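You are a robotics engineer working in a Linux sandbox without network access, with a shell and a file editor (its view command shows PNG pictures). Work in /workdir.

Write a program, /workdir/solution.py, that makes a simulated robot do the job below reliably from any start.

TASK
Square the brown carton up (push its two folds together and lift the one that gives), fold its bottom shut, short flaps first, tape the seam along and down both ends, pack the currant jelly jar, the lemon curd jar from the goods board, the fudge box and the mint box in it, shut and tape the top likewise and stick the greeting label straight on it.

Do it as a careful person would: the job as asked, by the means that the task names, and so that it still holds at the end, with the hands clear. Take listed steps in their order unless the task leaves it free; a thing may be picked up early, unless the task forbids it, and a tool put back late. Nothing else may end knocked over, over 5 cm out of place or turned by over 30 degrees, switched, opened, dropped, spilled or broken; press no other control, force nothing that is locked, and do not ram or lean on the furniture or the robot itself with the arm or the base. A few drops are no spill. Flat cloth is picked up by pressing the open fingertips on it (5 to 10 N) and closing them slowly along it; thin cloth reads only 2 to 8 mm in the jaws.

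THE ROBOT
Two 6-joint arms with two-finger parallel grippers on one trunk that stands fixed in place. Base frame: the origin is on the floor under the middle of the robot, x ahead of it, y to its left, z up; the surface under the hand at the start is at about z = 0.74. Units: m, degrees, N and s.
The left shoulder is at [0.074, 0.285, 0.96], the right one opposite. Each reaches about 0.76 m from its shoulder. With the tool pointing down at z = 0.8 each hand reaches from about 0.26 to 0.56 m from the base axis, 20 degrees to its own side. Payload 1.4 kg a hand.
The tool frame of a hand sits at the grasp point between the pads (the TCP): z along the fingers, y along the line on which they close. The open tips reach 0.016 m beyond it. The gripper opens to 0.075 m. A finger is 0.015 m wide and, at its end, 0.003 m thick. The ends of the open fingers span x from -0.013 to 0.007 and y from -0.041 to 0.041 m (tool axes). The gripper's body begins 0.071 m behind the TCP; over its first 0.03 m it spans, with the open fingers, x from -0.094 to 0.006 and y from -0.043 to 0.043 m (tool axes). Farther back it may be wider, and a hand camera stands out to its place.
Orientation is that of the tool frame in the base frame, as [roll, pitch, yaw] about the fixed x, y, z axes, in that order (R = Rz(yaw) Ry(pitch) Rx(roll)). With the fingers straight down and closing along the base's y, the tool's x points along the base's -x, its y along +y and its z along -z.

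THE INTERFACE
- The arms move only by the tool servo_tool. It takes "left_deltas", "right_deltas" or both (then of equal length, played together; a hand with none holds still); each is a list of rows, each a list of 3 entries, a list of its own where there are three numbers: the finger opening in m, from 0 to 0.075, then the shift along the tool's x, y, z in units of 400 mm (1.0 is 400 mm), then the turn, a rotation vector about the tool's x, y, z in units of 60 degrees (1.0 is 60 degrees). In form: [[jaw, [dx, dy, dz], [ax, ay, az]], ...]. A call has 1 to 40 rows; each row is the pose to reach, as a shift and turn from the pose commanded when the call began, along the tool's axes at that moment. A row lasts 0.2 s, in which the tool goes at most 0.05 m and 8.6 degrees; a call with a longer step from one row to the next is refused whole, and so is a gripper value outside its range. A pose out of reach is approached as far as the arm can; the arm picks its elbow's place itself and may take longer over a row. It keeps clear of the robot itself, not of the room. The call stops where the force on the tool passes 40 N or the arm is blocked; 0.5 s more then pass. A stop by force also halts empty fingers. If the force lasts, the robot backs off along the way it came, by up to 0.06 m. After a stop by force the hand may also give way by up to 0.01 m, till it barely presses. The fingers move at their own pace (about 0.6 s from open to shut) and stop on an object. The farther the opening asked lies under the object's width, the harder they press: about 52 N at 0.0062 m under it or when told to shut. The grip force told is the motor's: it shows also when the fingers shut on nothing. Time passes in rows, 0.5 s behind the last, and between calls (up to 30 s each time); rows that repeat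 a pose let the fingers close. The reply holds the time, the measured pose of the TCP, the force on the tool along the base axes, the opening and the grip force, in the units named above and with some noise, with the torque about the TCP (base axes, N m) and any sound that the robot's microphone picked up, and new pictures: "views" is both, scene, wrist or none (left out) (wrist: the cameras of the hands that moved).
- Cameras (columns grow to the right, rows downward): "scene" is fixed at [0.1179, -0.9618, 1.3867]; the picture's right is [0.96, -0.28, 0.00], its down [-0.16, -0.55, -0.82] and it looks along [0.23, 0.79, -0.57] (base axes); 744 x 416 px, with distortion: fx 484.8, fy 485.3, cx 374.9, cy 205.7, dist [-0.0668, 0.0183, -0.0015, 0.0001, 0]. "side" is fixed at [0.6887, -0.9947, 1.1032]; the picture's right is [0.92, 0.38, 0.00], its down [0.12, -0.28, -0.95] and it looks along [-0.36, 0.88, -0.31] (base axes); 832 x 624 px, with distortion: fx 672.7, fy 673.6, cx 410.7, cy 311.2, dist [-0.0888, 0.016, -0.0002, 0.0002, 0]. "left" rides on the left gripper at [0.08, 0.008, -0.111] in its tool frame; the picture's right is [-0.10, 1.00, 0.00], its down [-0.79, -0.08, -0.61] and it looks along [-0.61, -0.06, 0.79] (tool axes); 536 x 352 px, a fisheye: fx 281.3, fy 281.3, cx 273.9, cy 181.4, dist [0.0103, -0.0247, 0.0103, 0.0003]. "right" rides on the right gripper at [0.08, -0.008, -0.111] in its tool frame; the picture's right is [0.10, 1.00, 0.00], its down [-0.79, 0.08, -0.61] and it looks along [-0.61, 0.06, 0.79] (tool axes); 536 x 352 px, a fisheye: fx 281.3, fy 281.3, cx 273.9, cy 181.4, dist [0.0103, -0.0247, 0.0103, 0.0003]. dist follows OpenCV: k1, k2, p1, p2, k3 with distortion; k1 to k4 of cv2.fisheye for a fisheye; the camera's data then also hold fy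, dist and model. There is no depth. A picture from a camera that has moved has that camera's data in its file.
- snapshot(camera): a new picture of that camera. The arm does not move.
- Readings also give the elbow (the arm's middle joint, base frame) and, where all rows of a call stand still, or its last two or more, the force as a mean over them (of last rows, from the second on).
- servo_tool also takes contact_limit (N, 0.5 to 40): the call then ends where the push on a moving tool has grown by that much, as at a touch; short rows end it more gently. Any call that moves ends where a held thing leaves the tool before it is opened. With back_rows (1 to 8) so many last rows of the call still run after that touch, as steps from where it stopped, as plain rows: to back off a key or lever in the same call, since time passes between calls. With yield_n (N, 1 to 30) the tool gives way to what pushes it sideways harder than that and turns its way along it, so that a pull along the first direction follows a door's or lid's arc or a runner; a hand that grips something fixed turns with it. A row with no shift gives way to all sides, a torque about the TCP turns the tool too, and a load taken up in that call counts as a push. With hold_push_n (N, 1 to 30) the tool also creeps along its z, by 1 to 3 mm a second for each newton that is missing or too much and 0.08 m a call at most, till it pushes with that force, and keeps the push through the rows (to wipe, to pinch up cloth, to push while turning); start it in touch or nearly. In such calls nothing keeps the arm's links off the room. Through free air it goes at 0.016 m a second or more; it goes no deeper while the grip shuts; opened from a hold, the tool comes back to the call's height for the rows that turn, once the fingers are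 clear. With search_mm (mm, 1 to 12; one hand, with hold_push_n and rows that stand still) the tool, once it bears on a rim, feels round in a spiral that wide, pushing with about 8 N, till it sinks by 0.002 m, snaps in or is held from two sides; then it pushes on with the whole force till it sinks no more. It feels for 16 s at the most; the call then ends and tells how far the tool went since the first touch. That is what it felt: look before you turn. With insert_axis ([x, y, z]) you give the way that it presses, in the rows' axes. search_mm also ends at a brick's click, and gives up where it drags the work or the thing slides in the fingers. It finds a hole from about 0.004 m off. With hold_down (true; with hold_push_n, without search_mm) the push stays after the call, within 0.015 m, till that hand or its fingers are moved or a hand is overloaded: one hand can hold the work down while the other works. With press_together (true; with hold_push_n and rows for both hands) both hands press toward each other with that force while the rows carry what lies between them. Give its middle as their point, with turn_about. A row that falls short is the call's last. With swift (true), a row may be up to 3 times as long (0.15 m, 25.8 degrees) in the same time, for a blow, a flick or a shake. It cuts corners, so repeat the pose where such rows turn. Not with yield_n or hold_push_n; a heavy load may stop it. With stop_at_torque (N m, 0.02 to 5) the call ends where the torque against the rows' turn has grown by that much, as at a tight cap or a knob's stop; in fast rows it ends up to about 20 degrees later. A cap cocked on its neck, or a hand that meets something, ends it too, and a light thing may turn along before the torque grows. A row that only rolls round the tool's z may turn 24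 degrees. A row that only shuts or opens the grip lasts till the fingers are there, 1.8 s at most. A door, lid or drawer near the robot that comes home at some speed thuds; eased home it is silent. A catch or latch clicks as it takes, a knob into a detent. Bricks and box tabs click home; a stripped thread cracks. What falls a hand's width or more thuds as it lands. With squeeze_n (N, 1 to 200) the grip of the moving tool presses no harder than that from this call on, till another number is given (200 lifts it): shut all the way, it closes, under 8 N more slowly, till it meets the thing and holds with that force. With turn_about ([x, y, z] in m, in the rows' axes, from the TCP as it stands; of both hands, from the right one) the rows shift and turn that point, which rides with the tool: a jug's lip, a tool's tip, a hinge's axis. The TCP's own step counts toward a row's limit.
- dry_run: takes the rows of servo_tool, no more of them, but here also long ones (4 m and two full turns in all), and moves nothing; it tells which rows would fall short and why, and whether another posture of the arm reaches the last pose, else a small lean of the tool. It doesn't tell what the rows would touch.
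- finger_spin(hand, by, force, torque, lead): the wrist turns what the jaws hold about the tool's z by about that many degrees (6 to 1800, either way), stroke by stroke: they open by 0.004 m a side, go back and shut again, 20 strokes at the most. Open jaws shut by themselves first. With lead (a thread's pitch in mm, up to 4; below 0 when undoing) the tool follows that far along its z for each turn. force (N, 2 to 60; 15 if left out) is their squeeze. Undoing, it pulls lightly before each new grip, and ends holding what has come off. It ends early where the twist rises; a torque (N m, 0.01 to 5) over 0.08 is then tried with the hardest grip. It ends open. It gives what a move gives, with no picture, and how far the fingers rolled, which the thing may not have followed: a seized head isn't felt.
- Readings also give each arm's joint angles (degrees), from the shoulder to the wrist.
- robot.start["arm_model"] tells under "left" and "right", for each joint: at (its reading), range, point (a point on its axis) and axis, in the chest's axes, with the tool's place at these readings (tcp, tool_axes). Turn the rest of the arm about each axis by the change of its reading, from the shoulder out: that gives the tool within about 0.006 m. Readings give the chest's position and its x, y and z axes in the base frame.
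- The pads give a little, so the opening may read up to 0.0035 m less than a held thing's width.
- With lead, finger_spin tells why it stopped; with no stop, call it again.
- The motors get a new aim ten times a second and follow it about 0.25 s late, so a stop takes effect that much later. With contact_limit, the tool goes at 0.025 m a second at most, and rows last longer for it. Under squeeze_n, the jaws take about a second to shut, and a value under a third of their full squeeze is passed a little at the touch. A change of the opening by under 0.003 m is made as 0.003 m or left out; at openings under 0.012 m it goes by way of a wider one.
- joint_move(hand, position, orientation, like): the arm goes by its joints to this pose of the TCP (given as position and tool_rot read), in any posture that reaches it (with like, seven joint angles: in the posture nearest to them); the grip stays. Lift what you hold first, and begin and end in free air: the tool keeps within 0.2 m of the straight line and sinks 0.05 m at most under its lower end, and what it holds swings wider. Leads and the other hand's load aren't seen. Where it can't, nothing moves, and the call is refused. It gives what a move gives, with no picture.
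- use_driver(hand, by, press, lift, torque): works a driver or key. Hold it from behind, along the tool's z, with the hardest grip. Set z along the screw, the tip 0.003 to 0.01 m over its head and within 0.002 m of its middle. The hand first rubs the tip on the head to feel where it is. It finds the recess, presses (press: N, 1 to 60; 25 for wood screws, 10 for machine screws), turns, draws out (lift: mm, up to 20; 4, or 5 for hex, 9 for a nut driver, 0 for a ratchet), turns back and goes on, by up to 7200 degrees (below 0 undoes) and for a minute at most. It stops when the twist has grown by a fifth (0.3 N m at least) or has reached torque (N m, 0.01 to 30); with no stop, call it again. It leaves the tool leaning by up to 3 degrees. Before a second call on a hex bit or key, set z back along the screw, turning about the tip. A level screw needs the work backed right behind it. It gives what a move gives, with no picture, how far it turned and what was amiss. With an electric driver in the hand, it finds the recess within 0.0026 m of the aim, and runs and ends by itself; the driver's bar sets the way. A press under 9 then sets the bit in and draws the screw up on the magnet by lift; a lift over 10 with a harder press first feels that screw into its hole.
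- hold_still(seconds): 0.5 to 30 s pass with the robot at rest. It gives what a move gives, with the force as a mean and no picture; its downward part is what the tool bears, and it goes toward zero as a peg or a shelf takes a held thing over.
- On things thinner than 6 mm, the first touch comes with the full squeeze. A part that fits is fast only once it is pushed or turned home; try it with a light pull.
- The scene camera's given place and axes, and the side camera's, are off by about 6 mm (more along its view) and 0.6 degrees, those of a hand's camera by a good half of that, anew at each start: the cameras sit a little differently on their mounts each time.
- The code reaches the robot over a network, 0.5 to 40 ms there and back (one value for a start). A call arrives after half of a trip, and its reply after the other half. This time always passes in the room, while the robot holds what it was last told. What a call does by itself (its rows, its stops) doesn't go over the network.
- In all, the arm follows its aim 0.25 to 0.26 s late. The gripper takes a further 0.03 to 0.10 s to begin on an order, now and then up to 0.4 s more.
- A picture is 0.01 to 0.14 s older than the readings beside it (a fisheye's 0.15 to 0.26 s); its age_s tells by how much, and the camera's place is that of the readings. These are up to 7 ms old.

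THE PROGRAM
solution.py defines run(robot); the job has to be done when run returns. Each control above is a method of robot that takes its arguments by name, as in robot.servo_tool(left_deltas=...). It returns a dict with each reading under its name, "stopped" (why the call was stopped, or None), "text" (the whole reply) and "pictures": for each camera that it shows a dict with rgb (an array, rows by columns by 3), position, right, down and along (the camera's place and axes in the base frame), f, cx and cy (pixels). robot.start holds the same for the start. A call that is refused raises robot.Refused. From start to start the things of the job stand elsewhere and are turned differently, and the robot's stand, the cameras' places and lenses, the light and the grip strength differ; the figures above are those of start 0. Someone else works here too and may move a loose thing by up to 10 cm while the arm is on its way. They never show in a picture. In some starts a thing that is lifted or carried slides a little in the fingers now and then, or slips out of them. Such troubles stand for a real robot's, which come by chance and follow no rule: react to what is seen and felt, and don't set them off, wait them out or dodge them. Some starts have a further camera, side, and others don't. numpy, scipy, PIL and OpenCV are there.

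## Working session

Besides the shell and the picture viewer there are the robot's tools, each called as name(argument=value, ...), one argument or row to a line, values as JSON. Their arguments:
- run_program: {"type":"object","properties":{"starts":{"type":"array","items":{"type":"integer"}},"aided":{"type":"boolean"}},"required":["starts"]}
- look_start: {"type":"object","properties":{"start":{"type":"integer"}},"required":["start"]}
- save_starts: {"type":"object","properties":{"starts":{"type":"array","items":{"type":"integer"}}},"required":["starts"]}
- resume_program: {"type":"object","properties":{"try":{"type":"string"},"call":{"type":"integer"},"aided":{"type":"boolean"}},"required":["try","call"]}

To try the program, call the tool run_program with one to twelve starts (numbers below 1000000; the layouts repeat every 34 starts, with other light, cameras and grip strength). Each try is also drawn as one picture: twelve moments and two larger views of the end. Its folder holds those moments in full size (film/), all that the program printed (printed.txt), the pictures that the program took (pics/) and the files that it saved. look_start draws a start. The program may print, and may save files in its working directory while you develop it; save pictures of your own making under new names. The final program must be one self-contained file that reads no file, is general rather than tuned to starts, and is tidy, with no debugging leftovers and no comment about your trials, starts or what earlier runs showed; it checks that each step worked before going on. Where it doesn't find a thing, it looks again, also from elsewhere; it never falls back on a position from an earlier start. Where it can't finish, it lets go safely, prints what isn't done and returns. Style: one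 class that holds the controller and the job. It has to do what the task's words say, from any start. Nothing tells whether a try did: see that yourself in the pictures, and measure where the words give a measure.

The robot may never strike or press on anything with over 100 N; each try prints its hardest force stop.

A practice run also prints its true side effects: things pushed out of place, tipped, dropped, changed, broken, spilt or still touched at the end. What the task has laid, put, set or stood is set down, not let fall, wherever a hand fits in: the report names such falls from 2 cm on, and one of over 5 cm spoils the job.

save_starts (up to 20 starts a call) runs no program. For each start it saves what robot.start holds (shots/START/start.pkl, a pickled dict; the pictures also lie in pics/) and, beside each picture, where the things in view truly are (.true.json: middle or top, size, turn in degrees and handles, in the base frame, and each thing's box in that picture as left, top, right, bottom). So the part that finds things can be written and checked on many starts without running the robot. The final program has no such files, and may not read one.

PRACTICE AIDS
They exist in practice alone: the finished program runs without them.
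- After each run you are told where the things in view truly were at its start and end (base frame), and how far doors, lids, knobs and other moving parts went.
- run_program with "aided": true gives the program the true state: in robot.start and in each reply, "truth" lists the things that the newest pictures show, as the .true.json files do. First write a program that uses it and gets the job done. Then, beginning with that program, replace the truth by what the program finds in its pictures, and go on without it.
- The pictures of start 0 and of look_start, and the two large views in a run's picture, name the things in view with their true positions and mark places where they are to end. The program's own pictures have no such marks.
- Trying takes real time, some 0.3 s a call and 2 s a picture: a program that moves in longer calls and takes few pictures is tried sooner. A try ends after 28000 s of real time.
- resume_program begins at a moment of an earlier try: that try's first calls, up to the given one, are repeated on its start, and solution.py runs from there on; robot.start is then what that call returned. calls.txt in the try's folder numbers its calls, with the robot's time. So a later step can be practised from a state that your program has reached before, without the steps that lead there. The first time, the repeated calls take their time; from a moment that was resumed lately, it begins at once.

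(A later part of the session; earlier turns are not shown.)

run_program(
  starts=[36,39,42,43],
  aided=true,
)

```text
start 36: the program ran to its end; ended at 919 s after 390 calls; force stops 0; side effects: none; picture: runs/082_start36/film.png
truly, at the start (base frame, m): brown carton middle [0.469, -0.221, 0.742], turned -98.0 degrees; currant jelly jar middle [0.504, 0.144, 0.784], turned -90.0 degrees; brown carton inside top [0.425, -0.214, 0.818], turned -98.0 degrees; lemon curd jar middle [0.503, 0.054, 0.784], turned -90.0 degrees; fudge box middle [0.409, 0.144, 0.769], turned -90.0 degrees; mint box middle [0.408, 0.054, 0.769], turned -90.0 degrees; greeting label middle [0.635, 0.065, 0.815], turned -111.0 degrees; brown carton left bottom flap middle [0.389, -0.178, 0.748], turned to 0.0 degrees (shut 90.0, open 0.0); brown carton front bottom flap middle [0.381, -0.207, 0.742], turned to 0.0 degrees (shut 90.0, open 0.0); brown carton left wall middle [0.473, -0.191, 0.748], turned to 2.0 degrees (shut 90.0, open 0.0); brown carton back bottom flap middle [0.359, -0.356, 0.751], turned to 0.0 degrees (shut 90.0, open 0.0); brown carton right bottom flap middle [0.358, -0.386, 0.744], turned to -0.0 degrees (shut 90.0, open 0.0); brown carton left top flap middle [0.557, -0.203, 0.748], turned to 0.0 degrees (shut 90.0, open 0.0); brown carton back wall middle [0.447, -0.369, 0.751], turned to 178.0 degrees (shut 90.0, open 0.0); brown carton front top flap middle [0.557, -0.234, 0.742], turned to 0.0 degrees (shut 90.0, open 0.0); goods board middle [0.456, 0.099, 0.744], turned -90.0 degrees
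truly, at the end (base frame, m): brown carton middle [0.343, 0.077, 0.873], turned 139.0 degrees; currant jelly jar middle [0.504, 0.144, 0.784], turned -90.0 degrees; brown carton inside top [0.289, 0.019, 0.913], turned 139.0 degrees; lemon curd jar middle [0.503, 0.054, 0.784], turned -90.0 degrees; fudge box middle [0.409, 0.145, 0.769], turned -90.0 degrees; mint box middle [0.419, 0.069, 0.769], turned -106.0 degrees; greeting label middle [0.635, 0.065, 0.815], turned -111.0 degrees; brown carton left bottom flap middle [0.34, -0.024, 0.92], turned to 89.8 degrees (shut 90.0, open 0.0); brown carton left wall middle [0.372, -0.05, 0.876], turned to 89.0 degrees (shut 90.0, open 0.0); brown carton front bottom flap middle [0.313, 0.049, 0.921], turned to 90.1 degrees (shut 90.0, open 0.0); brown carton left top flap middle [0.379, -0.05, 0.791], turned to 0.0 degrees (shut 90.0, open 0.0); goods board middle [0.456, 0.1, 0.744], turned -90.0 degrees; label feeder middle [0.659, 0.056, 0.777], turned -111.0 degrees; brown carton front top flap middle [0.349, 0.076, 0.784], turned to 1.6 degrees (shut 90.0, open 0.0); brown carton back bottom flap middle [0.261, -0.008, 0.918], turned to 89.3 degrees (shut 90.0, open 0.0); brown carton back wall middle [0.24, -0.037, 0.865], turned to 91.0 degrees (shut 90.0, open 0.0)
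truly, parts that move: brown carton left bottom flap turns from 90 (shut) to 0 (open) degrees: 0 at the start, -7.6 to 130.9 on the way, 89.8 at the end; brown carton front bottom flap turns from 90 (shut) to 0 (open) degrees: 0 at the start, -8.9 to 90.3 on the way, 90.1 at the end; brown carton left wall turns from 90 (shut) to 0 (open) degrees: 2 at the start, 2 to 133.2 on the way, 89 at the end; brown carton back bottom flap turns from 90 (shut) to 0 (open) degrees: 0 at the start, -1 to 90.3 on the way, 89.3 at the end; brown carton right bottom flap turns from 90 (shut) to 0 (open) degrees: -0 at the start, -1.3 to 132.3 on the way, 89.8 at the end; brown carton left top flap turns from 90 (shut) to 0 (open) degrees: 0 at the start, 0 to 0 on the way, 0 at the end; brown carton back wall turns from 90 (shut) to 0 (open) degrees: 178 at the start, 46.8 to 178 on the way, 91 at the end; brown carton front top flap turns from 90 (shut) to 0 (open) degrees: 0 at the start, -0.3 to 1.7 on the way, 1.6 at the end
[29] 37s flat [454 -291 746] -98 err [-4 4 -0] [-0 0 0] shear 88/88 fit 0.00 
[58] 116s pin_and_swing(2) [465 -239 815] -98 err [-4 4 -0] [0 0 0] shear 17/17 fit 0.69 
[72] 154s carry(2) [435 -189 867] 138 err [-5 5 1] [0 -0 -0] shear 12/13 fit 0.70 
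[208] 512s TROUBLE taping its bottom Unfinished('the tape on the bottom is not whole') ['<lambda>:2205', 'tape:1927', 'lay_tape:1910']
[223] 546s recover(2) [441 -174 867] 133 err [-3 4 1] [0 -0 0] shear 2/1 fit 0.62 bl90/90 br90/90 bf90/90 bb90/90
[267] 644s TROUBLE taping its bottom Unfinished('the tape on the bottom is not whole') ['<lambda>:2205', 'tape:1927', 'lay_tape:1910']
[282] 678s recover(2) [445 -174 867] 135 err [-3 3 1] [0 -0 0] shear 2/1 fit 0.65 bl90/90 br90/90 bf90/90 bb90/90
[296] 713s shove(2) [419 -196 867] 134 err [-4 4 1] [-0 0 0] shear 2/1 fit 0.50 bl90/90 br90/90 bf90/90 bb90/90
[347] 827s TROUBLE taping its bottom Unfinished('the tape on the bottom is not whole') ['<lambda>:2205', 'tape:1927', 'lay_tape:1910']
[371] 877s recover(7) [419 -196 867] 134 err [127 -216 -2] [1 5 -6] shear 2/1 fit 0.17 bl90/90 br90/90 bf90/90 bb90/89
[371] 877s TROUBLE taping its bottom Unfinished('the carton is not as it should be') ['recover:2243', 'inspect:39', 'inspect:1294']
[390] 919s recover(7) [419 -196 867] 134 err [127 -216 -2] [1 5 -6] shear 2/1 fit 0.14 bl90/90 br90/90 bf90/90 bb90/89
[390] 919s TROUBLE taping its bottom Unfinished('the carton is not as it should be') ['recover:2243', 'inspect:39', 'inspect:1294']
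[390] 919s FAILED taping its bottom Unfinished('given up') []

start 39: the program ran to its end; ended at 1277 s after 566 calls; force stops 0; side effects: none; picture: runs/082_start39/film.png
truly, at the start (base frame, m): brown carton middle [0.472, -0.186, 0.742], turned -101.0 degrees; currant jelly jar middle [0.401, 0.062, 0.784], turned 115.0 degrees; brown carton inside top [0.429, -0.177, 0.818], turned -101.0 degrees; lemon curd jar middle [0.363, 0.144, 0.784], turned 115.0 degrees; fudge box middle [0.487, 0.102, 0.769], turned 115.0 degrees; mint box middle [0.449, 0.184, 0.769], turned 115.0 degrees; greeting label middle [0.596, 0.1, 0.815], turned -92.0 degrees; brown carton left bottom flap middle [0.395, -0.14, 0.748], turned to 0.0 degrees (shut 90.0, open 0.0); brown carton front bottom flap middle [0.385, -0.169, 0.742], turned to 0.0 degrees (shut 90.0, open 0.0); brown carton back bottom flap middle [0.356, -0.316, 0.751], turned to 0.0 degrees (shut 90.0, open 0.0); brown carton left wall middle [0.478, -0.157, 0.748], turned to 2.0 degrees (shut 90.0, open 0.0); brown carton right bottom flap middle [0.353, -0.346, 0.744], turned to -0.0 degrees (shut 90.0, open 0.0); brown carton back wall middle [0.443, -0.333, 0.751], turned to 178.0 degrees (shut 90.0, open 0.0); brown carton right wall middle [0.437, -0.363, 0.744], turned to 2.0 degrees (shut 90.0, open 0.0); brown carton left top flap middle [0.562, -0.174, 0.748], turned to 0.0 degrees (shut 90.0, open 0.0); brown carton front top flap middle [0.559, -0.204, 0.742], turned to 0.0 degrees (shut 90.0, open 0.0)
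truly, at the end (base frame, m): brown carton middle [0.391, -0.25, 0.792], turned 130.0 degrees; currant jelly jar middle [0.486, -0.257, 0.783], turned 98.0 degrees; brown carton inside top [0.449, -0.2, 0.748], turned 130.0 degrees; lemon curd jar middle [0.419, -0.23, 0.781], turned -4.0 degrees; fudge box middle [0.436, -0.122, 0.768], turned 39.0 degrees; mint box middle [0.39, -0.171, 0.768], turned -140.0 degrees; greeting label middle [0.596, 0.1, 0.815], turned -92.0 degrees; brown carton front top flap middle [0.411, -0.233, 0.87], turned to 44.2 degrees (shut 90.0, open 0.0); brown carton left top flap middle [0.493, -0.252, 0.841], turned to 87.1 degrees (shut 90.0, open 0.0); brown carton right top flap middle [0.404, -0.147, 0.841], turned to 86.9 degrees (shut 90.0, open 0.0); brown carton back top flap middle [0.487, -0.165, 0.872], turned to 40.8 degrees (shut 90.0, open 0.0); brown carton left wall middle [0.518, -0.281, 0.792], turned to 89.2 degrees (shut 90.0, open 0.0); brown carton front bottom flap middle [0.42, -0.225, 0.742], turned to 90.0 degrees (shut 90.0, open 0.0); brown carton right wall middle [0.379, -0.118, 0.792], turned to 89.2 degrees (shut 90.0, open 0.0); brown carton left bottom flap middle [0.493, -0.252, 0.745], turned to 89.7 degrees (shut 90.0, open 0.0); brown carton back wall middle [0.506, -0.149, 0.792], turned to 90.8 degrees (shut 90.0, open 0.0)
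truly, parts that move: brown carton left bottom flap turns from 90 (shut) to 0 (open) degrees: 0 at the start, -6 to 126.6 on the way, 89.7 at the end; brown carton front bottom flap turns from 90 (shut) to 0 (open) degrees: 0 at the start, -17.7 to 90.3 on the way, 90 at the end; brown carton back bottom flap turns from 90 (shut) to 0 (open) degrees: 0 at the start, -1.4 to 90.3 on the way, 90 at the end; brown carton left wall turns from 90 (shut) to 0 (open) degrees: 2 at the start, 2 to 132.3 on the way, 89.2 at the end; brown carton right bottom flap turns from 90 (shut) to 0 (open) degrees: -0 at the start, -1.7 to 130.3 on the way, 89.7 at the end; brown carton back wall turns from 90 (shut) to 0 (open) degrees: 178 at the start, 47.7 to 178 on the way, 90.8 at the end; brown carton right wall turns from 90 (shut) to 0 (open) degrees: 2 at the start, 2 to 132.3 on the way, 89.2 at the end; brown carton left top flap turns from 90 (shut) to 0 (open) degrees: 0 at the start, 0 to 105.9 on the way, 87.1 at the end
0 -0 0] shear 2/1 fit 0.69 bl90/90 br90/90 bf90/90 bb90/90
[275] 638s shove(2) [445 -195 867] 111 err [-1 3 1] [0 -0 0] shear 2/1 fit 0.66 bl90/90 br90/90 bf90/90 bb90/90
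[289] 665s turn_over(2) [470 -186 818] 110 err [-0 1 -0] [0 -0 -0] shear 2/1 fit 0.58 
[303] 694s turn_over(2) [488 -178 793] 108 err [0 3 0] [0 0 0] shear 2/1 fit 0.64 
[316] 722s shove(2) [447 -198 793] 131 err [0 1 0] [-0 0 1] shear 2/1 fit 0.56 
[335] 765s found currant jelly jar [482 -253] err [-1 3] 0
[368] 831s found lemon curd jar [418 -227] err [-0 3] 0
[407] 904s found fudge box [432 -119] err [-1 2] 0
[425] 943s confirm mint box 1 fit 0.34 NO err[-2 54] 0
[427] 945s confirm mint box 1 fit 0.25 NO err[-2 67] 0
[429] 948s confirm mint box 2 fit 0.19 NO err[-2 67] 0
[429] 948s found mint box [295 -10] err [-0 2] 0
[446] 985s found mint box [388 -168] err [-0 1] 0
[518] 1196s confirm tape gun 1 fit 0.03 NO err[-59 72] -31
[520] 1198s confirm tape gun 1 fit 0.07 NO err[-59 72] -31
[522] 1202s confirm tape gun 2 fit 0.08 NO err[-59 72] -31
[522] 1202s found tape gun [510 -589] err [-3 5] 1
[522] 1202s TROUBLE taping its top Unfinished("a place is out of the right arm's reach") ['<lambda>:2209', 'tape:1923', 'take_gun:1762', 'reach_for:1182', 'go:613']
[532] 1217s recover(2) [447 -197 793] 130 err [-1 2 1] [-0 -0 -0] shear 2/1 fit 0.79 tl84/87 tr84/87 tf45/44 tb40/41
[533] 1222s TROUBLE taping its top Unfinished("a place is out of the right arm's reach") ['<lambda>:2209', 'tape:1922', 'move_gun:1785', 'take_gun:1762', 'reach_for:1182', 'go:613']
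[543] 1236s recover(2) [447 -196 793] 130 err [-2 3 1] [-0 -0 -0] shear 2/1 fit 0.68 tl84/87 tr84/87 tf45/44 tb42/41
[544] 1240s TROUBLE taping its top Unfinished("a place is out of the right arm's reach") ['<lambda>:2209', 'tape:1922', 'move_gun:1785', 'take_gun:1762', 'reach_for:1182', 'go:613']
[554] 1254s recover(2) [447 -197 793] 130 err [-2 3 1] [-0 -0 -0] shear 2/1 fit 0.73 tl84/87 tr84/87 tf45/44 tb39/41
[555] 1259s TROUBLE taping its top Unfinished("a place is out of the right arm's reach") ['<lambda>:2209', 'tape:1922', 'move_gun:1785', 'take_gun:1762', 'reach_for:1182', 'go:613']
[565] 1272s recover(2) [447 -197 793] 130 err [-2 3 1] [-0 -0 -0] shear 2/1 fit 0.69 tl84/87 tr84/87 tf45/44 tb39/41
[566] 1277s TROUBLE taping its top Unfinished("a place is out of the right arm's reach") ['<lambda>:2209', 'tape:1922', 'move_gun:1785', 'take_gun:1762', 'reach_for:1182', 'go:613']
[566] 1277s FAILED taping its top Unfinished('given up') []

start 42: the program ran to its end; ended at 1943 s after 831 calls; force stops 0; side effects: visit gun is still touched; picture: runs/082_start42/film.png
truly, at the start (base frame, m): brown carton middle [0.501, -0.069, 0.742], turned -99.0 degrees; currant jelly jar middle [0.341, 0.224, 0.784], turned 7.0 degrees; brown carton inside top [0.457, -0.062, 0.818], turned -99.0 degrees; lemon curd jar middle [0.431, 0.235, 0.784], turned 7.0 degrees; fudge box middle [0.354, 0.129, 0.769], turned 7.0 degrees; mint box middle [0.443, 0.141, 0.769], turned 7.0 degrees; greeting label middle [0.684, 0.122, 0.815], turned -78.0 degrees; brown carton front bottom flap middle [0.413, -0.055, 0.742], turned to 0.1 degrees (shut 90.0, open 0.0); brown carton left bottom flap middle [0.422, -0.026, 0.748], turned to 0.0 degrees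 (shut 90.0, open 0.0); goods board middle [0.392, 0.183, 0.744], turned 7.0 degrees; brown carton back bottom flap middle [0.389, -0.203, 0.751], turned to 0.0 degrees (shut 90.0, open 0.0); brown carton right bottom flap middle [0.388, -0.233, 0.744], turned to -0.0 degrees (shut 90.0, open 0.0); brown carton left wall middle [0.506, -0.04, 0.748], turned to 2.0 degrees (shut 90.0, open 0.0); brown carton back wall middle [0.477, -0.217, 0.751], turned to 178.0 degrees (shut 90.0, open 0.0); brown carton right wall middle [0.472, -0.247, 0.744], turned to 2.0 degrees (shut 90.0, open 0.0); brown carton left top flap middle [0.59, -0.053, 0.748], turned to 0.0 degrees (shut 90.0, open 0.0)
truly, at the end (base frame, m): brown carton middle [0.397, -0.247, 0.792], turned 130.0 degrees; currant jelly jar middle [0.508, -0.249, 0.783], turned -47.0 degrees; brown carton inside top [0.455, -0.197, 0.748], turned 130.0 degrees; lemon curd jar middle [0.495, -0.173, 0.781], turned -18.0 degrees; fudge box middle [0.442, -0.122, 0.768], turned 40.0 degrees; mint box middle [0.39, -0.164, 0.768], turned 38.0 degrees; greeting label middle [0.684, 0.122, 0.815], turned -78.0 degrees; red tape gun middle [0.336, -0.056, 1.044], turned -43.0 degrees; brown carton right top flap middle [0.41, -0.144, 0.839], turned to 89.9 degrees (shut 90.0, open 0.0); brown carton right wall middle [0.385, -0.115, 0.792], turned to 89.1 degrees (shut 90.0, open 0.0); brown carton back top flap middle [0.483, -0.17, 0.843], turned to 90.2 degrees (shut 90.0, open 0.0); brown carton back wall middle [0.512, -0.146, 0.792], turned to 90.9 degrees (shut 90.0, open 0.0); brown carton right bottom flap middle [0.41, -0.144, 0.745], turned to 89.7 degrees (shut 90.0, open 0.0); brown carton front top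 flap middle [0.426, -0.222, 0.843], turned to 90.1 degrees (shut 90.0, open 0.0); brown carton back bottom flap middle [0.483, -0.17, 0.742], turned to 90.0 degrees (shut 90.0, open 0.0); brown carton left top flap middle [0.498, -0.249, 0.839], turned to 89.9 degrees (shut 90.0, open 0.0)
truly, parts that move: brown carton front bottom flap turns from 90 (shut) to 0 (open) degrees: 0.1 at the start, -14.4 to 90.3 on the way, 90 at the end; brown carton left bottom flap turns from 90 (shut) to 0 (open) degrees: 0 at the start, -6.4 to 127.9 on the way, 89.7 at the end; brown carton back bottom flap turns from 90 (shut) to 0 (open) degrees: 0 at the start, -0.7 to 90.3 on the way, 90 at the end; brown carton right bottom flap turns from 90 (shut) to 0 (open) degrees: -0 at the start, -1.9 to 127.7 on the way, 89.7 at the end; brown carton left wall turns from 90 (shut) to 0 (open) degrees: 2 at the start, 2 to 132.5 on the way, 89.1 at the end; brown carton back wall turns from 90 (shut) to 0 (open) degrees: 178 at the start, 47.5 to 178 on the way, 90.9 at the end; brown carton right wall turns from 90 (shut) to 0 (open) degrees: 2 at the start, 2 to 132.5 on the way, 89.1 at the end; brown carton left top flap turns from 90 (shut) to 0 (open) degrees: 0 at the start, 0 to 107.2 on the way, 89.9 at the end
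0 br90/90 bf90/90 bb90/90
[267] 643s shove(2) [444 -196 867] 111 err [-6 1 1] [0 -0 0] shear 2/1 fit 0.73 bl90/90 br90/90 bf90/90 bb90/90
[283] 675s turn_over(2) [473 -184 818] 110 err [-6 2 -0] [0 -0 1] shear 2/1 fit 0.49 
[299] 709s turn_over(2) [495 -176 793] 107 err [-7 -0 0] [0 0 -1] shear 2/1 fit 0.55 
[318] 752s shove(5) [448 -197 793] 130 err [-7 -1 0] [-0 0 0] shear 2/1 fit 0.47 
[347] 834s found currant jelly jar [488 -258] err [-6 1] 0
[380] 911s found lemon curd jar [421 -225] err [-9 3] 0
[394] 934s TROUBLE packing the fudge box Unfinished('the fudge box has slipped out of the left hand') ['<lambda>:2207', 'pack:2114', 'put_down:1776', 'go:617', 'sweep:606', 'play:66', 'play:499', 'send:525', 'lose:541']
[404] 953s recover(2) [447 -195 793] 131 err [-8 1 1] [-0 -0 0] shear 2/1 fit 0.63 
[427] 998s confirm fudge box 1 fit 0.05 NO err[36 79] -0
[429] 1000s confirm fudge box 1 fit 0.07 NO err[36 79] -0
[431] 1003s confirm fudge box 2 fit 0.07 NO err[36 79] -0
[431] 1003s found fudge box [308 -62] err [-6 3] 0
[451] 1043s found fudge box [434 -120] err [-7 2] 0
[486] 1112s found mint box [383 -164] err [-8 0] 0
[584] 1393s shove(2) [449 -196 793] 131 err [-6 0 0] [0 -0 0] shear 2/1 fit 0.52 tl84/87 tr84/87 tf44/44 tb42/42
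[639] 1517s TROUBLE taping its top Unfinished('the tape on the top is not whole') ['<lambda>:2209', 'tape:1927', 'lay_tape:1910']
[654] 1550s recover(2) [447 -195 793] 131 err [-8 2 1] [-0 -0 0] shear 2/1 fit 0.55 tl90/90 tr90/90 tf90/90 tb90/90
[692] 1639s TROUBLE taping its top Unfinished('the tape on the top is not whole') ['<lambda>:2209', 'tape:1927', 'lay_tape:1910']
[707] 1671s recover(2) [447 -195 793] 130 err [-7 2 1] [-0 -0 -0] shear 2/1 fit 0.53 tl90/90 tr90/90 tf90/90 tb90/90
[751] 1771s TROUBLE taping its top Unfinished('the tape on the top is not whole') ['<lambda>:2209', 'tape:1927', 'lay_tape:1910']
[766] 1804s recover(2) [447 -195 793] 130 err [-8 2 1] [-0 -0 0] shear 2/1 fit 0.53 tl90/90 tr90/90 tf90/90 tb90/90
[775] 1824s TROUBLE taping its top Unfinished('the tape gun has slipped out of the right hand') ['<lambda>:2209', 'tape:1923', 'take_gun:1767', 'line:587', 'play:66', 'play:499', 'send:525', 'lose:541']
[785] 1840s recover(2) [447 -195 793] 130 err [-8 2 1] [-0 -0 -0] shear 2/1 fit 0.54 tl90/90 tr90/90 tf90/90 tb90/90
[831] 1943s TROUBLE taping its top Unfinished('the tape on the top is not whole') ['<lambda>:2209', 'tape:1927', 'lay_tape:1910']
[831] 1943s FAILED taping its top Unfinished('given up') []

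start 43: the program ran to its end; ended at 944 s after 411 calls; force stops 0; side effects: none; picture: runs/082_start43/film.png
truly, at the start (base frame, m): brown carton middle [0.45, -0.252, 0.742], turned -107.0 degrees; currant jelly jar middle [0.251, -0.058, 0.784], turned 87.0 degrees; brown carton inside top [0.407, -0.238, 0.818], turned -107.0 degrees; lemon curd jar middle [0.256, 0.032, 0.784], turned 87.0 degrees; fudge box middle [0.345, -0.063, 0.769], turned 87.0 degrees; mint box middle [0.351, 0.027, 0.769], turned 87.0 degrees; greeting label middle [0.541, 0.032, 0.815], turned -120.0 degrees; brown carton front bottom flap middle [0.365, -0.225, 0.742], turned to 0.0 degrees (shut 90.0, open 0.0); brown carton left bottom flap middle [0.378, -0.198, 0.748], turned to 0.0 degrees (shut 90.0, open 0.0); brown carton back bottom flap middle [0.32, -0.368, 0.751], turned to 0.0 degrees (shut 90.0, open 0.0); brown carton right bottom flap middle [0.315, -0.398, 0.744], turned to -0.0 degrees (shut 90.0, open 0.0); brown carton left wall middle [0.459, -0.223, 0.748], turned to 2.0 degrees (shut 90.0, open 0.0); brown carton back wall middle [0.405, -0.395, 0.751], turned to 178.0 degrees (shut 90.0, open 0.0); brown carton right wall middle [0.396, -0.424, 0.744], turned to 2.0 degrees (shut 90.0, open 0.0); brown carton left top flap middle [0.54, -0.248, 0.748], turned to 0.0 degrees (shut 90.0, open 0.0); brown carton front top flap middle [0.535, -0.278, 0.742], turned to 0.0 degrees (shut 90.0, open 0.0)
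truly, at the end (base frame, m): brown carton middle [0.481, -0.233, 0.866], turned 126.0 degrees; currant jelly jar middle [0.251, -0.058, 0.784], turned 87.0 degrees; brown carton inside top [0.419, -0.278, 0.911], turned 126.0 degrees; lemon curd jar middle [0.256, 0.032, 0.784], turned 87.0 degrees; fudge box middle [0.345, -0.063, 0.769], turned 87.0 degrees; mint box middle [0.351, 0.027, 0.769], turned 87.0 degrees; greeting label middle [0.541, 0.032, 0.815], turned -120.0 degrees; red tape gun middle [0.36, -0.712, 0.769], turned 40.0 degrees; brown carton left wall middle [0.481, -0.363, 0.866], turned to 88.5 degrees (shut 90.0, open 0.0); brown carton left bottom flap middle [0.459, -0.331, 0.913], turned to 89.9 degrees (shut 90.0, open 0.0); brown carton back wall middle [0.355, -0.32, 0.866], turned to 91.5 degrees (shut 90.0, open 0.0); brown carton left top flap middle [0.481, -0.363, 0.781], turned to 0.0 degrees (shut 90.0, open 0.0); brown carton back bottom flap middle [0.386, -0.298, 0.917], turned to 89.8 degrees (shut 90.0, open 0.0); brown carton back top flap middle [0.355, -0.32, 0.778], turned to 0.4 degrees (shut 90.0, open 0.0); brown carton front bottom flap middle [0.45, -0.255, 0.917], turned to 90.3 degrees (shut 90.0, open 0.0); brown carton right bottom flap middle [0.377, -0.221, 0.913], turned to 89.9 degrees (shut 90.0, open 0.0)
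truly, parts that move: brown carton front bottom flap turns from 90 (shut) to 0 (open) degrees: 0 at the start, -5.9 to 90.3 on the way, 90.3 at the end; brown carton left bottom flap turns from 90 (shut) to 0 (open) degrees: 0 at the start, -6.4 to 129.5 on the way, 89.9 at the end; brown carton back bottom flap turns from 90 (shut) to 0 (open) degrees: 0 at the start, -1.5 to 90.3 on the way, 89.8 at the end; brown carton right bottom flap turns from 90 (shut) to 0 (open) degrees: -0 at the start, -1.5 to 130.6 on the way, 89.9 at the end; brown carton left wall turns from 90 (shut) to 0 (open) degrees: 2 at the start, 2 to 133.8 on the way, 88.5 at the end; brown carton back wall turns from 90 (shut) to 0 (open) degrees: 178 at the start, 46.2 to 178 on the way, 91.5 at the end; brown carton right wall turns from 90 (shut) to 0 (open) degrees: 2 at the start, 2 to 133.8 on the way, 88.5 at the end; brown carton left top flap turns from 90 (shut) to 0 (open) degrees: 0 at the start, 0 to 0 on the way, 0 at the end
[29] 36s flat [423 -325 746] -107 err [-4 -2 -0] [-0 0 0] shear 88/88 fit 0.00 
[41] 88s drag(2) [423 -342 746] -113 err [-5 -2 -0] [-0 0 -0] shear 88/88 fit 0.51 
[69] 136s pin_and_swing(2) [447 -296 815] -113 err [-4 -2 0] [-0 0 1] shear 17/18 fit 0.60 
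[83] 176s carry(2) [436 -259 867] 128 err [-4 -3 1] [0 -0 -1] shear 12/13 fit 0.62 
[96] 200s carry(2) [406 -282 867] 131 err [-3 -1 1] [0 -0 0] shear 14/14 fit 0.78 
[253] 587s TROUBLE taping its bottom Unfinished('the tape on the bottom is not whole') ['<lambda>:2205', 'tape:1927', 'lay_tape:1910']
[268] 622s recover(2) [469 -262 867] 150 err [-5 -0 1] [0 -0 -1] shear 2/2 fit 0.54 bl90/90 br90/90 bf90/90 bb90/90
[282] 659s shove(2) [430 -269 867] 133 err [-4 -2 1] [0 -0 -0] shear 2/2 fit 0.57 bl90/90 br90/90 bf90/90 bb90/90
[294] 693s shove(2) [412 -275 867] 126 err [-4 -2 1] [0 -0 0] shear 2/2 fit 0.60 bl90/90 br90/90 bf90/90 bb90/90
[304] 718s TROUBLE taping its bottom Unfinished('the tape gun has slipped out of the right hand') ['<lambda>:2205', 'tape:1927', 'lay_tape:1883', 'go:617', 'sweep:606', 'play:66', 'play:499', 'send:525', 'lose:541']
[314] 735s recover(2) [412 -275 867] 126 err [-4 -2 1] [0 -0 0] shear 2/2 fit 0.67 bl90/90 br90/90 bf90/90 bb90/90
[319] 750s confirm tape gun 1 fit 0.08 NO err[39 52] 17
[321] 752s confirm tape gun 1 fit 0.08 NO err[39 52] 17
[323] 755s confirm tape gun 2 fit 0.06 NO err[39 52] 17
[323] 755s confirm tape gun 2 fit 0.11 NO err[-88 -78] 164
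[325] 758s confirm tape gun 3 fit 0.07 NO err[39 52] 17
[325] 758s found tape gun [332 -635] err [-3 1] 1
[332] 769s TROUBLE taping its bottom Unfinished('the tape gun has slipped out of the right hand') ['<lambda>:2205', 'tape:1923', 'take_gun:1767', 'line:587', 'play:66', 'play:499', 'send:525', 'lose:541']
[342] 786s recover(2) [412 -275 867] 126 err [-4 -2 1] [0 -0 0] shear 2/2 fit 0.67 bl90/90 br90/90 bf90/90 bb90/90
[385] 883s TROUBLE taping its bottom Unfinished('the tape on the bottom is not whole') ['<lambda>:2205', 'tape:1927', 'lay_tape:1910']
[401] 920s recover(2) [414 -278 867] 126 err [-4 -2 1] [0 -0 -0] shear 2/2 fit 0.68 bl90/90 br90/90 bf90/90 bb90/90
[411] 944s TROUBLE taping its bottom Unfinished('the tape gun has slipped out of the right hand') ['<lambda>:2205', 'tape:1927', 'lay_tape:1883', 'go:617', 'sweep:606', 'play:66', 'play:499', 'send:525', 'lose:541']
[411] 944s FAILED taping its bottom Unfinished('given up') []
```

```bash
cd /workdir && awk '/CK s3/{f=1} f' runs/082_start36/log.txt | grep -v "lookout\|rest:" | cut -c1-170 | head -75
```

```text
[144] 369s real 683 cpu 74 CK s3
[146] 380s reach_for:1182 r[455 -581 808] e[-1 0 2] o7/1 r0 w50.2 
[148] 382s confirm tape gun 1 fit 0.79 moved[2 0] err[1 6] 0
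[149] 384s grasp:1525 r[494 -585 758] e[1 -1 1] o3/0 r0 w50.2 
[150] 386s grasp:1527 r[496 -586 758] e[3 -2 2] o3/0 r0 w21.8 
[151] 387s take_gun:1767 r[494 -584 794] e[2 -0 -3] o46/7 r0 w21.8 
[152] 390s put_down:1776 r[298 -612 785] e[-2 4 -2] o22/4 r0 w21.8 
[154] 393s put_down:1778 r[302 -618 761] e[1 -2 2] o12/4 r0 w21.8 
[155] 395s put_down:1780 r[301 -617 758] e[1 -1 1] o11/1 r0 w21.8 
[156] 396s leave:1535 r[300 -616 755] e[-1 0 -1] o4/0 r0 w49.9 
[157] 397s leave:1536 r[269 -628 803] e[-1 2 -3] o9/1 r0 w49.9 
[158] 404s reach_for:1182 r[284 -622 813] e[-0 1 0] o5/1 r0 w49.9 
[159] 404s confirm tape gun 1 fit 0.90 moved[-4 -2] err[-1 4] -0
[160] 405s grasp:1525 r[290 -621 755] e[-1 -1 0] o6/1 r0 w49.9 
[161] 407s grasp:1527 r[291 -621 754] e[-1 -1 -0] o6/1 r0 w21.8 
[162] 408s take_gun:1767 r[293 -621 792] e[1 -1 -2] o25/4 r0 w21.8 
[163] 413s tack:1848 l[392 -123 1000] e[-1 -1 0] o7/1 r0 w74.6 
[164] 415s tack:1850 l[391 -124 945] e[-1 -1 5] o59/10 r0 w74.6 
[165] 417s tack:1852 l[393 -125 925] e[1 -3 4] o84/15 r1 w26.3 
[166] 424s tack:1857 r[505 -245 950] e[-0 0 1] o42/10 r0 w21.8 
[167] 425s tack:1858 r[504 -243 934] e[-1 2 1] o42/10 r0 w21.8 
   [168] None ['heard: rip']
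[168] 427s tack:1858 l[393 -125 925] e[1 -3 3] o84/15 r1 w26.3 r[501 -242 931] e[-4 3 -2] o4/1 r1 w21.8 rip 
[169] 428s tack:1859 l[393 -125 925] e[0 -3 3] o84/15 r1 w26.3 r[501 -242 931] e[-4 3 -2] o23/5 r1 w21.8 
   [170] None ['heard: rip, rip, rip']
[170] 433s tack:1860 r[438 -173 931] e[-2 0 -2] o26/5 r1 w21.8 rip rip rip 
[171] 435s tack:1861 l[392 -126 925] e[0 -3 4] o84/15 r1 w26.3 r[436 -175 930] e[-3 -1 -3] o46/10 r1 w21.8 
   [172] None ['heard: snap']
[172] 437s tack:1862 r[511 -247 1026] e[4 1 3] o37/8 r1 w21.8 snap 
[173] 438s tack:1863 l[392 -123 926] e[0 -1 -6] o11/1 r1 w26.3 
[174] 439s tack:1864 l[391 -121 975] e[-1 1 -5] o11/1 r1 w26.3 
[175] 441s lay_tape:1883 r[528 -274 868] e[-4 0 2] o35/9 r1 w21.8 
[176] 445s lay_tape:1884 l[462 -114 943] e[-0 -2 3] o8/1 r0 w0.0 
[177] 446s steady:1816 l[425 -146 933] e[-0 0 1] o8/1 r0 w0.0 
[178] 448s steady:1817 l[425 -146 921] e[0 0 1] o8/1 r0 w0.0 
[179] 449s steady:1818 l[426 -149 924] e[1 -3 4] o87/15 r1 w0.0 
[181] 452s tape_wall:1872 r[523 -263 868] e[1 -0 2] o41/9 r0 w21.8 
[182] 454s tape_wall:1872 l[426 -147 922] e[1 -1 2] o89/14 r0 w0.0 r[520 -258 866] e[-2 4 1] o39/10 r1 w21.8 
[183] 455s tape_wall:1872 l[426 -148 922] e[1 -2 2] o90/14 r1 w0.0 r[520 -258 867] e[-2 5 1] o47/13 r2 w21.8 
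   [184] None ['heard: rip, rip']
[184] 458s tape_wall:1875 r[515 -260 900] e[-6 2 -8] o52/12 r2 w21.8 rip rip 
[185] 460s tape_wall:1875 r[514 -260 906] e[-6 2 -8] o52/12 r2 w21.8 
[186] 461s lay_tape:1888 l[427 -150 924] e[1 -4 4] o87/15 r1 w0.0 r[518 -263 912] e[-3 -1 -2] o49/10 r1 w21.8 
[187] 462s unsteady:1821 l[425 -148 920] e[0 -2 0] o7/1 r1 w0.0 
[188] 464s unsteady:1822 l[461 -111 935] e[-1 1 -5] o11/1 r0 w0.0 
[189] 470s lay_tape:1890 l[432 -79 941] e[1 -0 2] o3/1 r0 w0.0 
[190] 472s lay_tape:1891 r[506 -243 947] e[2 1 2] o38/8 r0 w21.8 
[191] 473s lay_tape:1892 r[503 -243 935] e[-1 0 2] o41/9 r0 w21.8 
   [192] None ['heard: rip']
[192] 475s lay_tape:1892 l[432 -79 942] e[1 0 2] o3/1 r0 w0.0 r[500 -241 931] e[-4 2 -2] o5/1 r1 w21.8 rip 
[193] 476s lay_tape:1893 l[432 -79 942] e[1 0 2] o3/1 r0 w0.0 r[501 -240 931] e[-3 3 -1] o24/5 r1 w21.8 
   [194] None ['heard: rip, rip, rip, rip']
   [195] None ['heard: rip, rip, rip, rip, rip']
[195] 490s lay_tape:1894 r[370 -98 928] e[-2 3 -5] o15/3 r1 w21.8 rip rip rip rip rip rip rip rip rip 
[196] 491s lay_tape:1895 l[433 -79 941] e[1 -0 2] o3/1 r1 w0.0 r[372 -103 929] e[-1 -2 -3] o31/5 r0 w21.8 
[197] 494s lay_tape:1896 r[348 -75 911] e[-0 -1 3] o17/4 r1 w21.8 
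[198] 495s steady:1816 l[420 -89 924] e[-1 -0 -8] o9/1 r1 w0.0 
[199] 496s steady:1817 l[421 -90 920] e[0 -2 0] o2/1 r0 w0.0 
[200] 498s steady:1818 l[420 -92 922] e[-1 -3 2] o73/13 r1 w0.0 
[201] 499s tape_wall:1872 r[357 -82 911] e[1 1 3] o23/4 r1 w21.8 
   [202] None ['heard: rip']
[202] 500s tape_wall:1872 l[419 -91 922] e[-2 -2 2] o72/14 r1 w0.0 r[357 -82 911] e[1 1 4] o35/11 r1 w21.8 rip 
   [203] None ['heard: rip, rip']
[203] 503s tape_wall:1875 r[356 -85 869] e[2 -4 3] o31/11 r1 w21.8 rip rip 
   [204] None ['heard: snap']
[204] 506s lay_tape:1903 r[356 -85 869] e[2 -4 3] o37/10 r1 w21.8 snap 
[205] 508s lay_tape:1906 l[420 -91 922] e[-2 -2 2] o73/12 r1 w0.0 r[354 -81 867] e[-0 -0 2] o33/6 r1 w21.8 
[206] 509s unsteady:1821 l[419 -91 920] e[-2 -2 0] o2/1 r1 w0.0 
[207] 510s unsteady:1822 l[428 -79 944] e[-3 -0 4] o6/1 r0 w0.0 
[208] 512s lay_tape:1908 r[339 -59 962] e[2 3 2] o33/5 r1 w21.8 
[208] 512s TROUBLE taping its bottom Unfinished('the tape on the bottom is not whole') ['<lambda>:2205', 'tape:1927', 'lay_tape:1910']
[208] 512s real 926 cpu 80 CK trouble208
[209] 514s let_go:2224 r[339 -60 962] e[2 3 2] o33/5 r1 w21.8 
[210] 514s let_go:2225 r[339 -60 962] e[2 3 2] o33/5 r1 w21.8 
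[211] 516s leave:1535 l[429 -79 942] e[-2 -0 2] o5/0 r0 w0.0 
```

```bash
cd /workdir && awk '/CK s10/{f=1} f' runs/082_start42/log.txt | grep "lay_tape\|tape_wall\|steady\|TROUBLE\|tack" | cut -c1-170 | head -100
```

```text
[593] 1419s tack:1848 l[402 -147 928] e[-1 -4 3] o4/1 r1 w75.0 
[595] 1423s tack:1850 l[402 -145 872] e[-1 -2 6] o62/10 r1 w75.0 
[596] 1425s tack:1852 l[402 -146 852] e[-0 -3 4] o88/15 r1 w26.6 
[597] 1432s tack:1857 r[509 -267 873] e[-3 2 -2] o38/9 r1 w21.7 
[600] 1437s tack:1858 r[512 -269 861] e[0 1 3] o34/9 r0 w21.7 
[601] 1439s tack:1858 l[402 -146 851] e[-0 -3 4] o87/15 r1 w26.6 r[509 -269 854] e[-3 1 -4] o7/1 r1 w21.7 rip 
[602] 1441s tack:1859 l[402 -146 851] e[-1 -3 3] o88/15 r1 w26.6 r[510 -268 855] e[-2 2 -4] o25/6 r1 w21.7 
[603] 1445s tack:1860 r[444 -196 855] e[-5 1 -3] o24/5 r1 w21.7 rip rip rip 
[604] 1447s tack:1861 l[402 -147 851] e[-0 -4 4] o88/15 r1 w26.6 r[448 -195 858] e[-0 1 -1] o44/9 r0 w21.7 
[605] 1449s tack:1862 r[516 -271 953] e[2 1 5] o36/8 r1 w21.7 snap 
[606] 1450s tack:1863 l[403 -143 851] e[-0 0 -7] o12/1 r1 w26.6 
[607] 1451s tack:1864 l[404 -145 901] e[1 -1 -4] o10/1 r1 w26.6 
[608] 1453s lay_tape:1883 r[538 -301 791] e[0 -1 -1] o34/8 r0 w21.7 
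[609] 1457s lay_tape:1884 l[473 -135 868] e[0 0 2] o4/1 r0 w0.0 
[610] 1458s steady:1816 l[435 -166 851] e[-0 3 -6] o9/1 r1 w0.0 
[611] 1459s steady:1817 l[435 -166 847] e[0 2 2] o9/0 r0 w0.0 
[612] 1460s steady:1818 l[435 -169 849] e[0 -1 3] o90/14 r0 w0.0 
[613] 1462s tape_wall:1872 r[530 -289 793] e[2 -1 2] o38/9 r0 w21.7 
[614] 1463s tape_wall:1872 l[436 -170 847] e[1 -2 2] o90/14 r1 w0.0 r[526 -283 791] e[-2 5 -1] o36/10 r1 w21.7 rip 
[615] 1466s tape_wall:1875 r[524 -284 829] e[-3 2 -5] o40/10 r1 w21.7 rip rip 
[616] 1468s lay_tape:1888 l[436 -170 849] e[1 -2 3] o91/15 r1 w0.0 r[524 -285 832] e[-2 1 -2] o47/10 r1 w21.7 
[617] 1469s unsteady:1821 l[436 -169 847] e[1 -1 1] o8/1 r1 w0.0 
[618] 1471s unsteady:1822 l[474 -136 872] e[1 -0 6] o8/1 r1 w0.0 
[619] 1472s lay_tape:1890 l[436 -91 867] e[2 -1 1] o4/1 r0 w0.0 
[620] 1475s lay_tape:1891 r[513 -267 872] e[2 1 1] o38/8 r1 w21.7 
[621] 1476s lay_tape:1892 r[513 -268 863] e[2 0 4] o32/8 r1 w21.7 
[622] 1478s lay_tape:1892 l[436 -91 867] e[3 -1 2] o4/1 r0 w0.0 r[507 -266 855] e[-4 2 -4] o7/1 r1 w21.7 rip 
[623] 1479s lay_tape:1893 l[436 -91 867] e[3 -1 2] o4/1 r0 w0.0 r[507 -266 855] e[-3 2 -4] o26/6 r1 w21.7 
[625] 1493s lay_tape:1894 r[381 -118 853] e[-3 3 -5] o10/3 r1 w21.7 rip rip rip rip rip rip rip rip rip 
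[626] 1494s lay_tape:1895 l[437 -91 867] e[3 -1 2] o5/1 r1 w0.0 r[384 -124 857] e[0 -3 -2] o32/5 r1 w21.7 
[627] 1497s lay_tape:1896 r[359 -95 832] e[-1 -1 -1] o18/3 r0 w21.7 
[628] 1498s steady:1816 l[423 -99 850] e[-1 0 -8] o10/1 r1 w0.0 
[629] 1499s steady:1817 l[422 -102 847] e[-1 -3 2] o7/2 r1 w0.0 
[630] 1500s steady:1818 l[421 -104 848] e[-2 -4 2] o81/14 r2 w0.0 
[631] 1502s tape_wall:1872 r[368 -105 834] e[0 -2 -0] o24/4 r0 w21.7 
[632] 1503s tape_wall:1872 l[421 -102 849] e[-2 -3 3] o83/15 r1 w0.0 r[367 -107 834] e[-0 -5 0] o33/11 r1 w21.7 rip 
[633] 1506s tape_wall:1875 r[368 -106 791] e[-0 -3 -1] o34/11 r1 w21.7 rip 
[634] 1507s tape_wall:1875 r[368 -106 786] e[-0 -3 0] o34/12 r1 w21.7 snap rip 
[635] 1510s lay_tape:1903 r[367 -108 789] e[-0 -6 -3] o37/10 r2 w21.7 snap 
[636] 1512s lay_tape:1906 l[421 -101 847] e[-2 -2 2] o81/13 r1 w0.0 r[365 -106 788] e[-3 -4 -4] o31/6 r1 w21.7 
[637] 1513s unsteady:1821 l[421 -100 846] e[-2 -1 1] o6/1 r1 w0.0 
[638] 1514s unsteady:1822 l[433 -93 874] e[-0 -3 8] o11/1 r1 w0.0 
[639] 1517s lay_tape:1908 r[353 -83 884] e[1 0 -1] o36/6 r0 w21.7 
[639] 1517s TROUBLE taping its top Unfinished('the tape on the top is not whole') ['<lambda>:2209', 'tape:1927', 'lay_tape:1910']
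[661] 1574s lay_tape:1883 r[537 -298 791] e[1 1 -1] o34/8 r0 w21.7 
[662] 1578s lay_tape:1884 l[471 -136 869] e[-1 -2 3] o4/1 r0 w0.0 
[663] 1580s steady:1816 l[432 -166 852] e[-1 1 -5] o8/1 r1 w0.0 
[664] 1581s steady:1817 l[434 -168 849] e[1 -1 4] o11/1 r0 w0.0 
[665] 1582s steady:1818 l[433 -168 849] e[-0 -1 3] o90/14 r1 w0.0 
[666] 1583s tape_wall:1872 r[526 -287 791] e[0 -0 -0] o40/9 r0 w21.7 
[667] 1585s tape_wall:1872 l[433 -168 847] e[0 -1 2] o90/14 r0 w0.0 r[523 -284 790] e[-2 3 -2] o38/10 r1 w21.7 rip 
[668] 1588s tape_wall:1875 r[523 -284 829] e[-2 2 -5] o39/10 r1 w21.7 snap rip rip 
[669] 1590s lay_tape:1888 l[434 -169 849] e[1 -2 3] o90/15 r1 w0.0 r[524 -286 833] e[-1 0 -1] o46/10 r1 w21.7 
[670] 1591s unsteady:1821 l[434 -168 847] e[1 -1 1] o9/1 r1 w0.0 
[671] 1592s unsteady:1822 l[476 -135 869] e[4 -0 4] o7/1 r1 w0.0 
[672] 1594s lay_tape:1890 l[442 -102 868] e[0 -2 3] o5/1 r0 w0.0 
[673] 1596s lay_tape:1891 r[511 -267 871] e[1 1 1] o38/8 r0 w21.7 
[674] 1598s lay_tape:1892 r[509 -267 861] e[-0 1 3] o34/8 r0 w21.7 
[675] 1599s lay_tape:1892 l[442 -102 869] e[0 -2 3] o6/1 r0 w0.0 r[508 -267 856] e[-2 1 -3] o8/1 r1 w21.7 rip 
[676] 1601s lay_tape:1893 l[442 -102 869] e[0 -2 3] o6/1 r0 w0.0 r[508 -267 856] e[-1 1 -3] o27/6 r0 w21.7 
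[678] 1614s lay_tape:1894 r[380 -117 855] e[-3 4 -4] o10/3 r1 w21.7 rip rip rip rip rip rip rip rip rip 
[679] 1616s lay_tape:1895 l[443 -102 869] e[1 -2 3] o6/1 r0 w0.0 r[384 -123 858] e[1 -3 -0] o30/5 r1 w21.7 
[680] 1619s lay_tape:1896 r[359 -96 833] e[-0 -3 -1] o18/3 r1 w21.7 
[681] 1620s steady:1816 l[431 -108 849] e[-1 2 -9] o11/1 r1 w0.0 
[682] 1621s steady:1817 l[430 -110 847] e[-1 -1 1] o5/1 r1 w0.0 
[683] 1622s steady:1818 l[429 -112 848] e[-2 -2 2] o82/13 r1 w0.0 
[685] 1625s tape_wall:1872 r[368 -101 836] e[1 1 2] o20/4 r0 w21.7 
[686] 1627s tape_wall:1872 l[428 -110 848] e[-3 -1 2] o81/14 r1 w0.0 r[367 -106 834] e[0 -4 1] o33/11 r1 w21.7 rip 
[687] 1630s tape_wall:1875 r[368 -105 793] e[0 -3 1] o33/12 r1 w21.7 rip rip 
[688] 1632s lay_tape:1903 r[368 -106 792] e[1 -4 1] o36/11 r2 w21.7 snap rip snap 
[689] 1634s lay_tape:1906 l[428 -110 847] e[-4 -1 2] o81/13 r1 w0.0 r[367 -104 791] e[0 -2 -1] o27/5 r0 w21.7 
[690] 1635s unsteady:1821 l[430 -111 850] e[-2 -1 4] o8/0 r0 w0.0 
[691] 1636s unsteady:1822 l[442 -102 871] e[-0 -2 5] o8/1 r0 w0.0 
[692] 1639s lay_tape:1908 r[352 -83 884] e[1 0 -2] o36/6 r1 w21.7 
[692] 1639s TROUBLE taping its top Unfinished('the tape on the top is not whole') ['<lambda>:2209', 'tape:1927', 'lay_tape:1910']
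[716] 1700s lay_tape:1883 r[532 -299 794] e[-3 1 2] o32/9 r1 w21.7 
[717] 1704s lay_tape:1884 l[472 -135 867] e[-1 -0 2] o3/0 r0 w0.0 
[718] 1705s steady:1816 l[432 -167 852] e[-2 -0 -6] o8/1 r1 w0.0 
[719] 1706s steady:1817 l[433 -167 849] e[-1 -1 3] o10/1 r0 w0.0 
[720] 1708s steady:1818 l[431 -170 849] e[-3 -3 3] o90/15 r1 w0.0 
[722] 1711s tape_wall:1872 r[526 -286 791] e[1 2 -0] o40/9 r0 w21.7 
[723] 1712s tape_wall:1872 l[433 -169 847] e[-1 -2 2] o90/14 r1 w0.0 r[525 -285 792] e[-0 3 0] o37/10 r1 w21.7 rip 
[724] 1716s tape_wall:1875 r[523 -285 828] e[-3 3 -6] o40/10 r1 w21.7 rip 
[725] 1717s tape_wall:1875 r[523 -285 834] e[-3 3 -6] o40/10 r1 w21.7 
[726] 1718s lay_tape:1888 l[433 -170 849] e[-1 -3 3] o91/15 r1 w0.0 r[526 -288 839] e[1 -0 -0] o45/9 r0 w21.7 
[727] 1720s unsteady:1821 l[433 -169 846] e[-1 -2 1] o7/1 r1 w0.0 
[728] 1721s unsteady:1822 l[471 -134 870] e[-1 0 4] o6/1 r0 w0.0 
[729] 1723s lay_tape:1890 l[432 -87 868] e[-1 1 2] o4/1 r0 w0.0 
[730] 1725s lay_tape:1891 r[510 -269 870] e[1 1 -0] o40/9 r0 w21.7 
[731] 1726s lay_tape:1892 r[511 -269 862] e[1 1 4] o33/8 r1 w21.7 
[732] 1728s lay_tape:1892 l[433 -87 868] e[-1 1 2] o4/1 r0 w0.0 r[503 -268 853] e[-7 2 -6] o6/1 r2 w21.7 rip 
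[733] 1730s lay_tape:1893 l[433 -87 868] e[-0 1 2] o4/1 r0 w0.0 r[503 -267 853] e[-6 2 -6] o24/5 r1 w21.7 
[735] 1743s lay_tape:1894 r[382 -118 853] e[-3 3 -6] o10/2 r1 w21.7 rip rip rip rip rip rip rip rip rip 
[736] 1745s lay_tape:1895 l[434 -87 868] e[0 1 2] o4/1 r0 w0.0 r[385 -125 857] e[1 -4 -1] o32/6 r1 w21.7 
[737] 1748s lay_tape:1896 r[362 -96 833] e[1 -3 -0] o18/3 r1 w21.7 
[738] 1748s steady:1816 l[421 -97 852] e[-2 1 -5] o8/1 r1 w0.0 
[739] 1750s steady:1817 l[421 -98 847] e[-1 0 1] o6/1 r0 w0.0 
[740] 1751s steady:1818 l[421 -100 848] e[-2 -2 2] o80/13 r1 w0.0 
[743] 1756s tape_wall:1872 r[371 -101 836] e[2 1 2] o22/4 r1 w21.7 
[744] 1758s tape_wall:1872 l[421 -99 848] e[-1 -1 3] o82/15 r1 w0.0 r[371 -106 837] e[2 -4 4] o31/11 r1 w21.7 rip 
```

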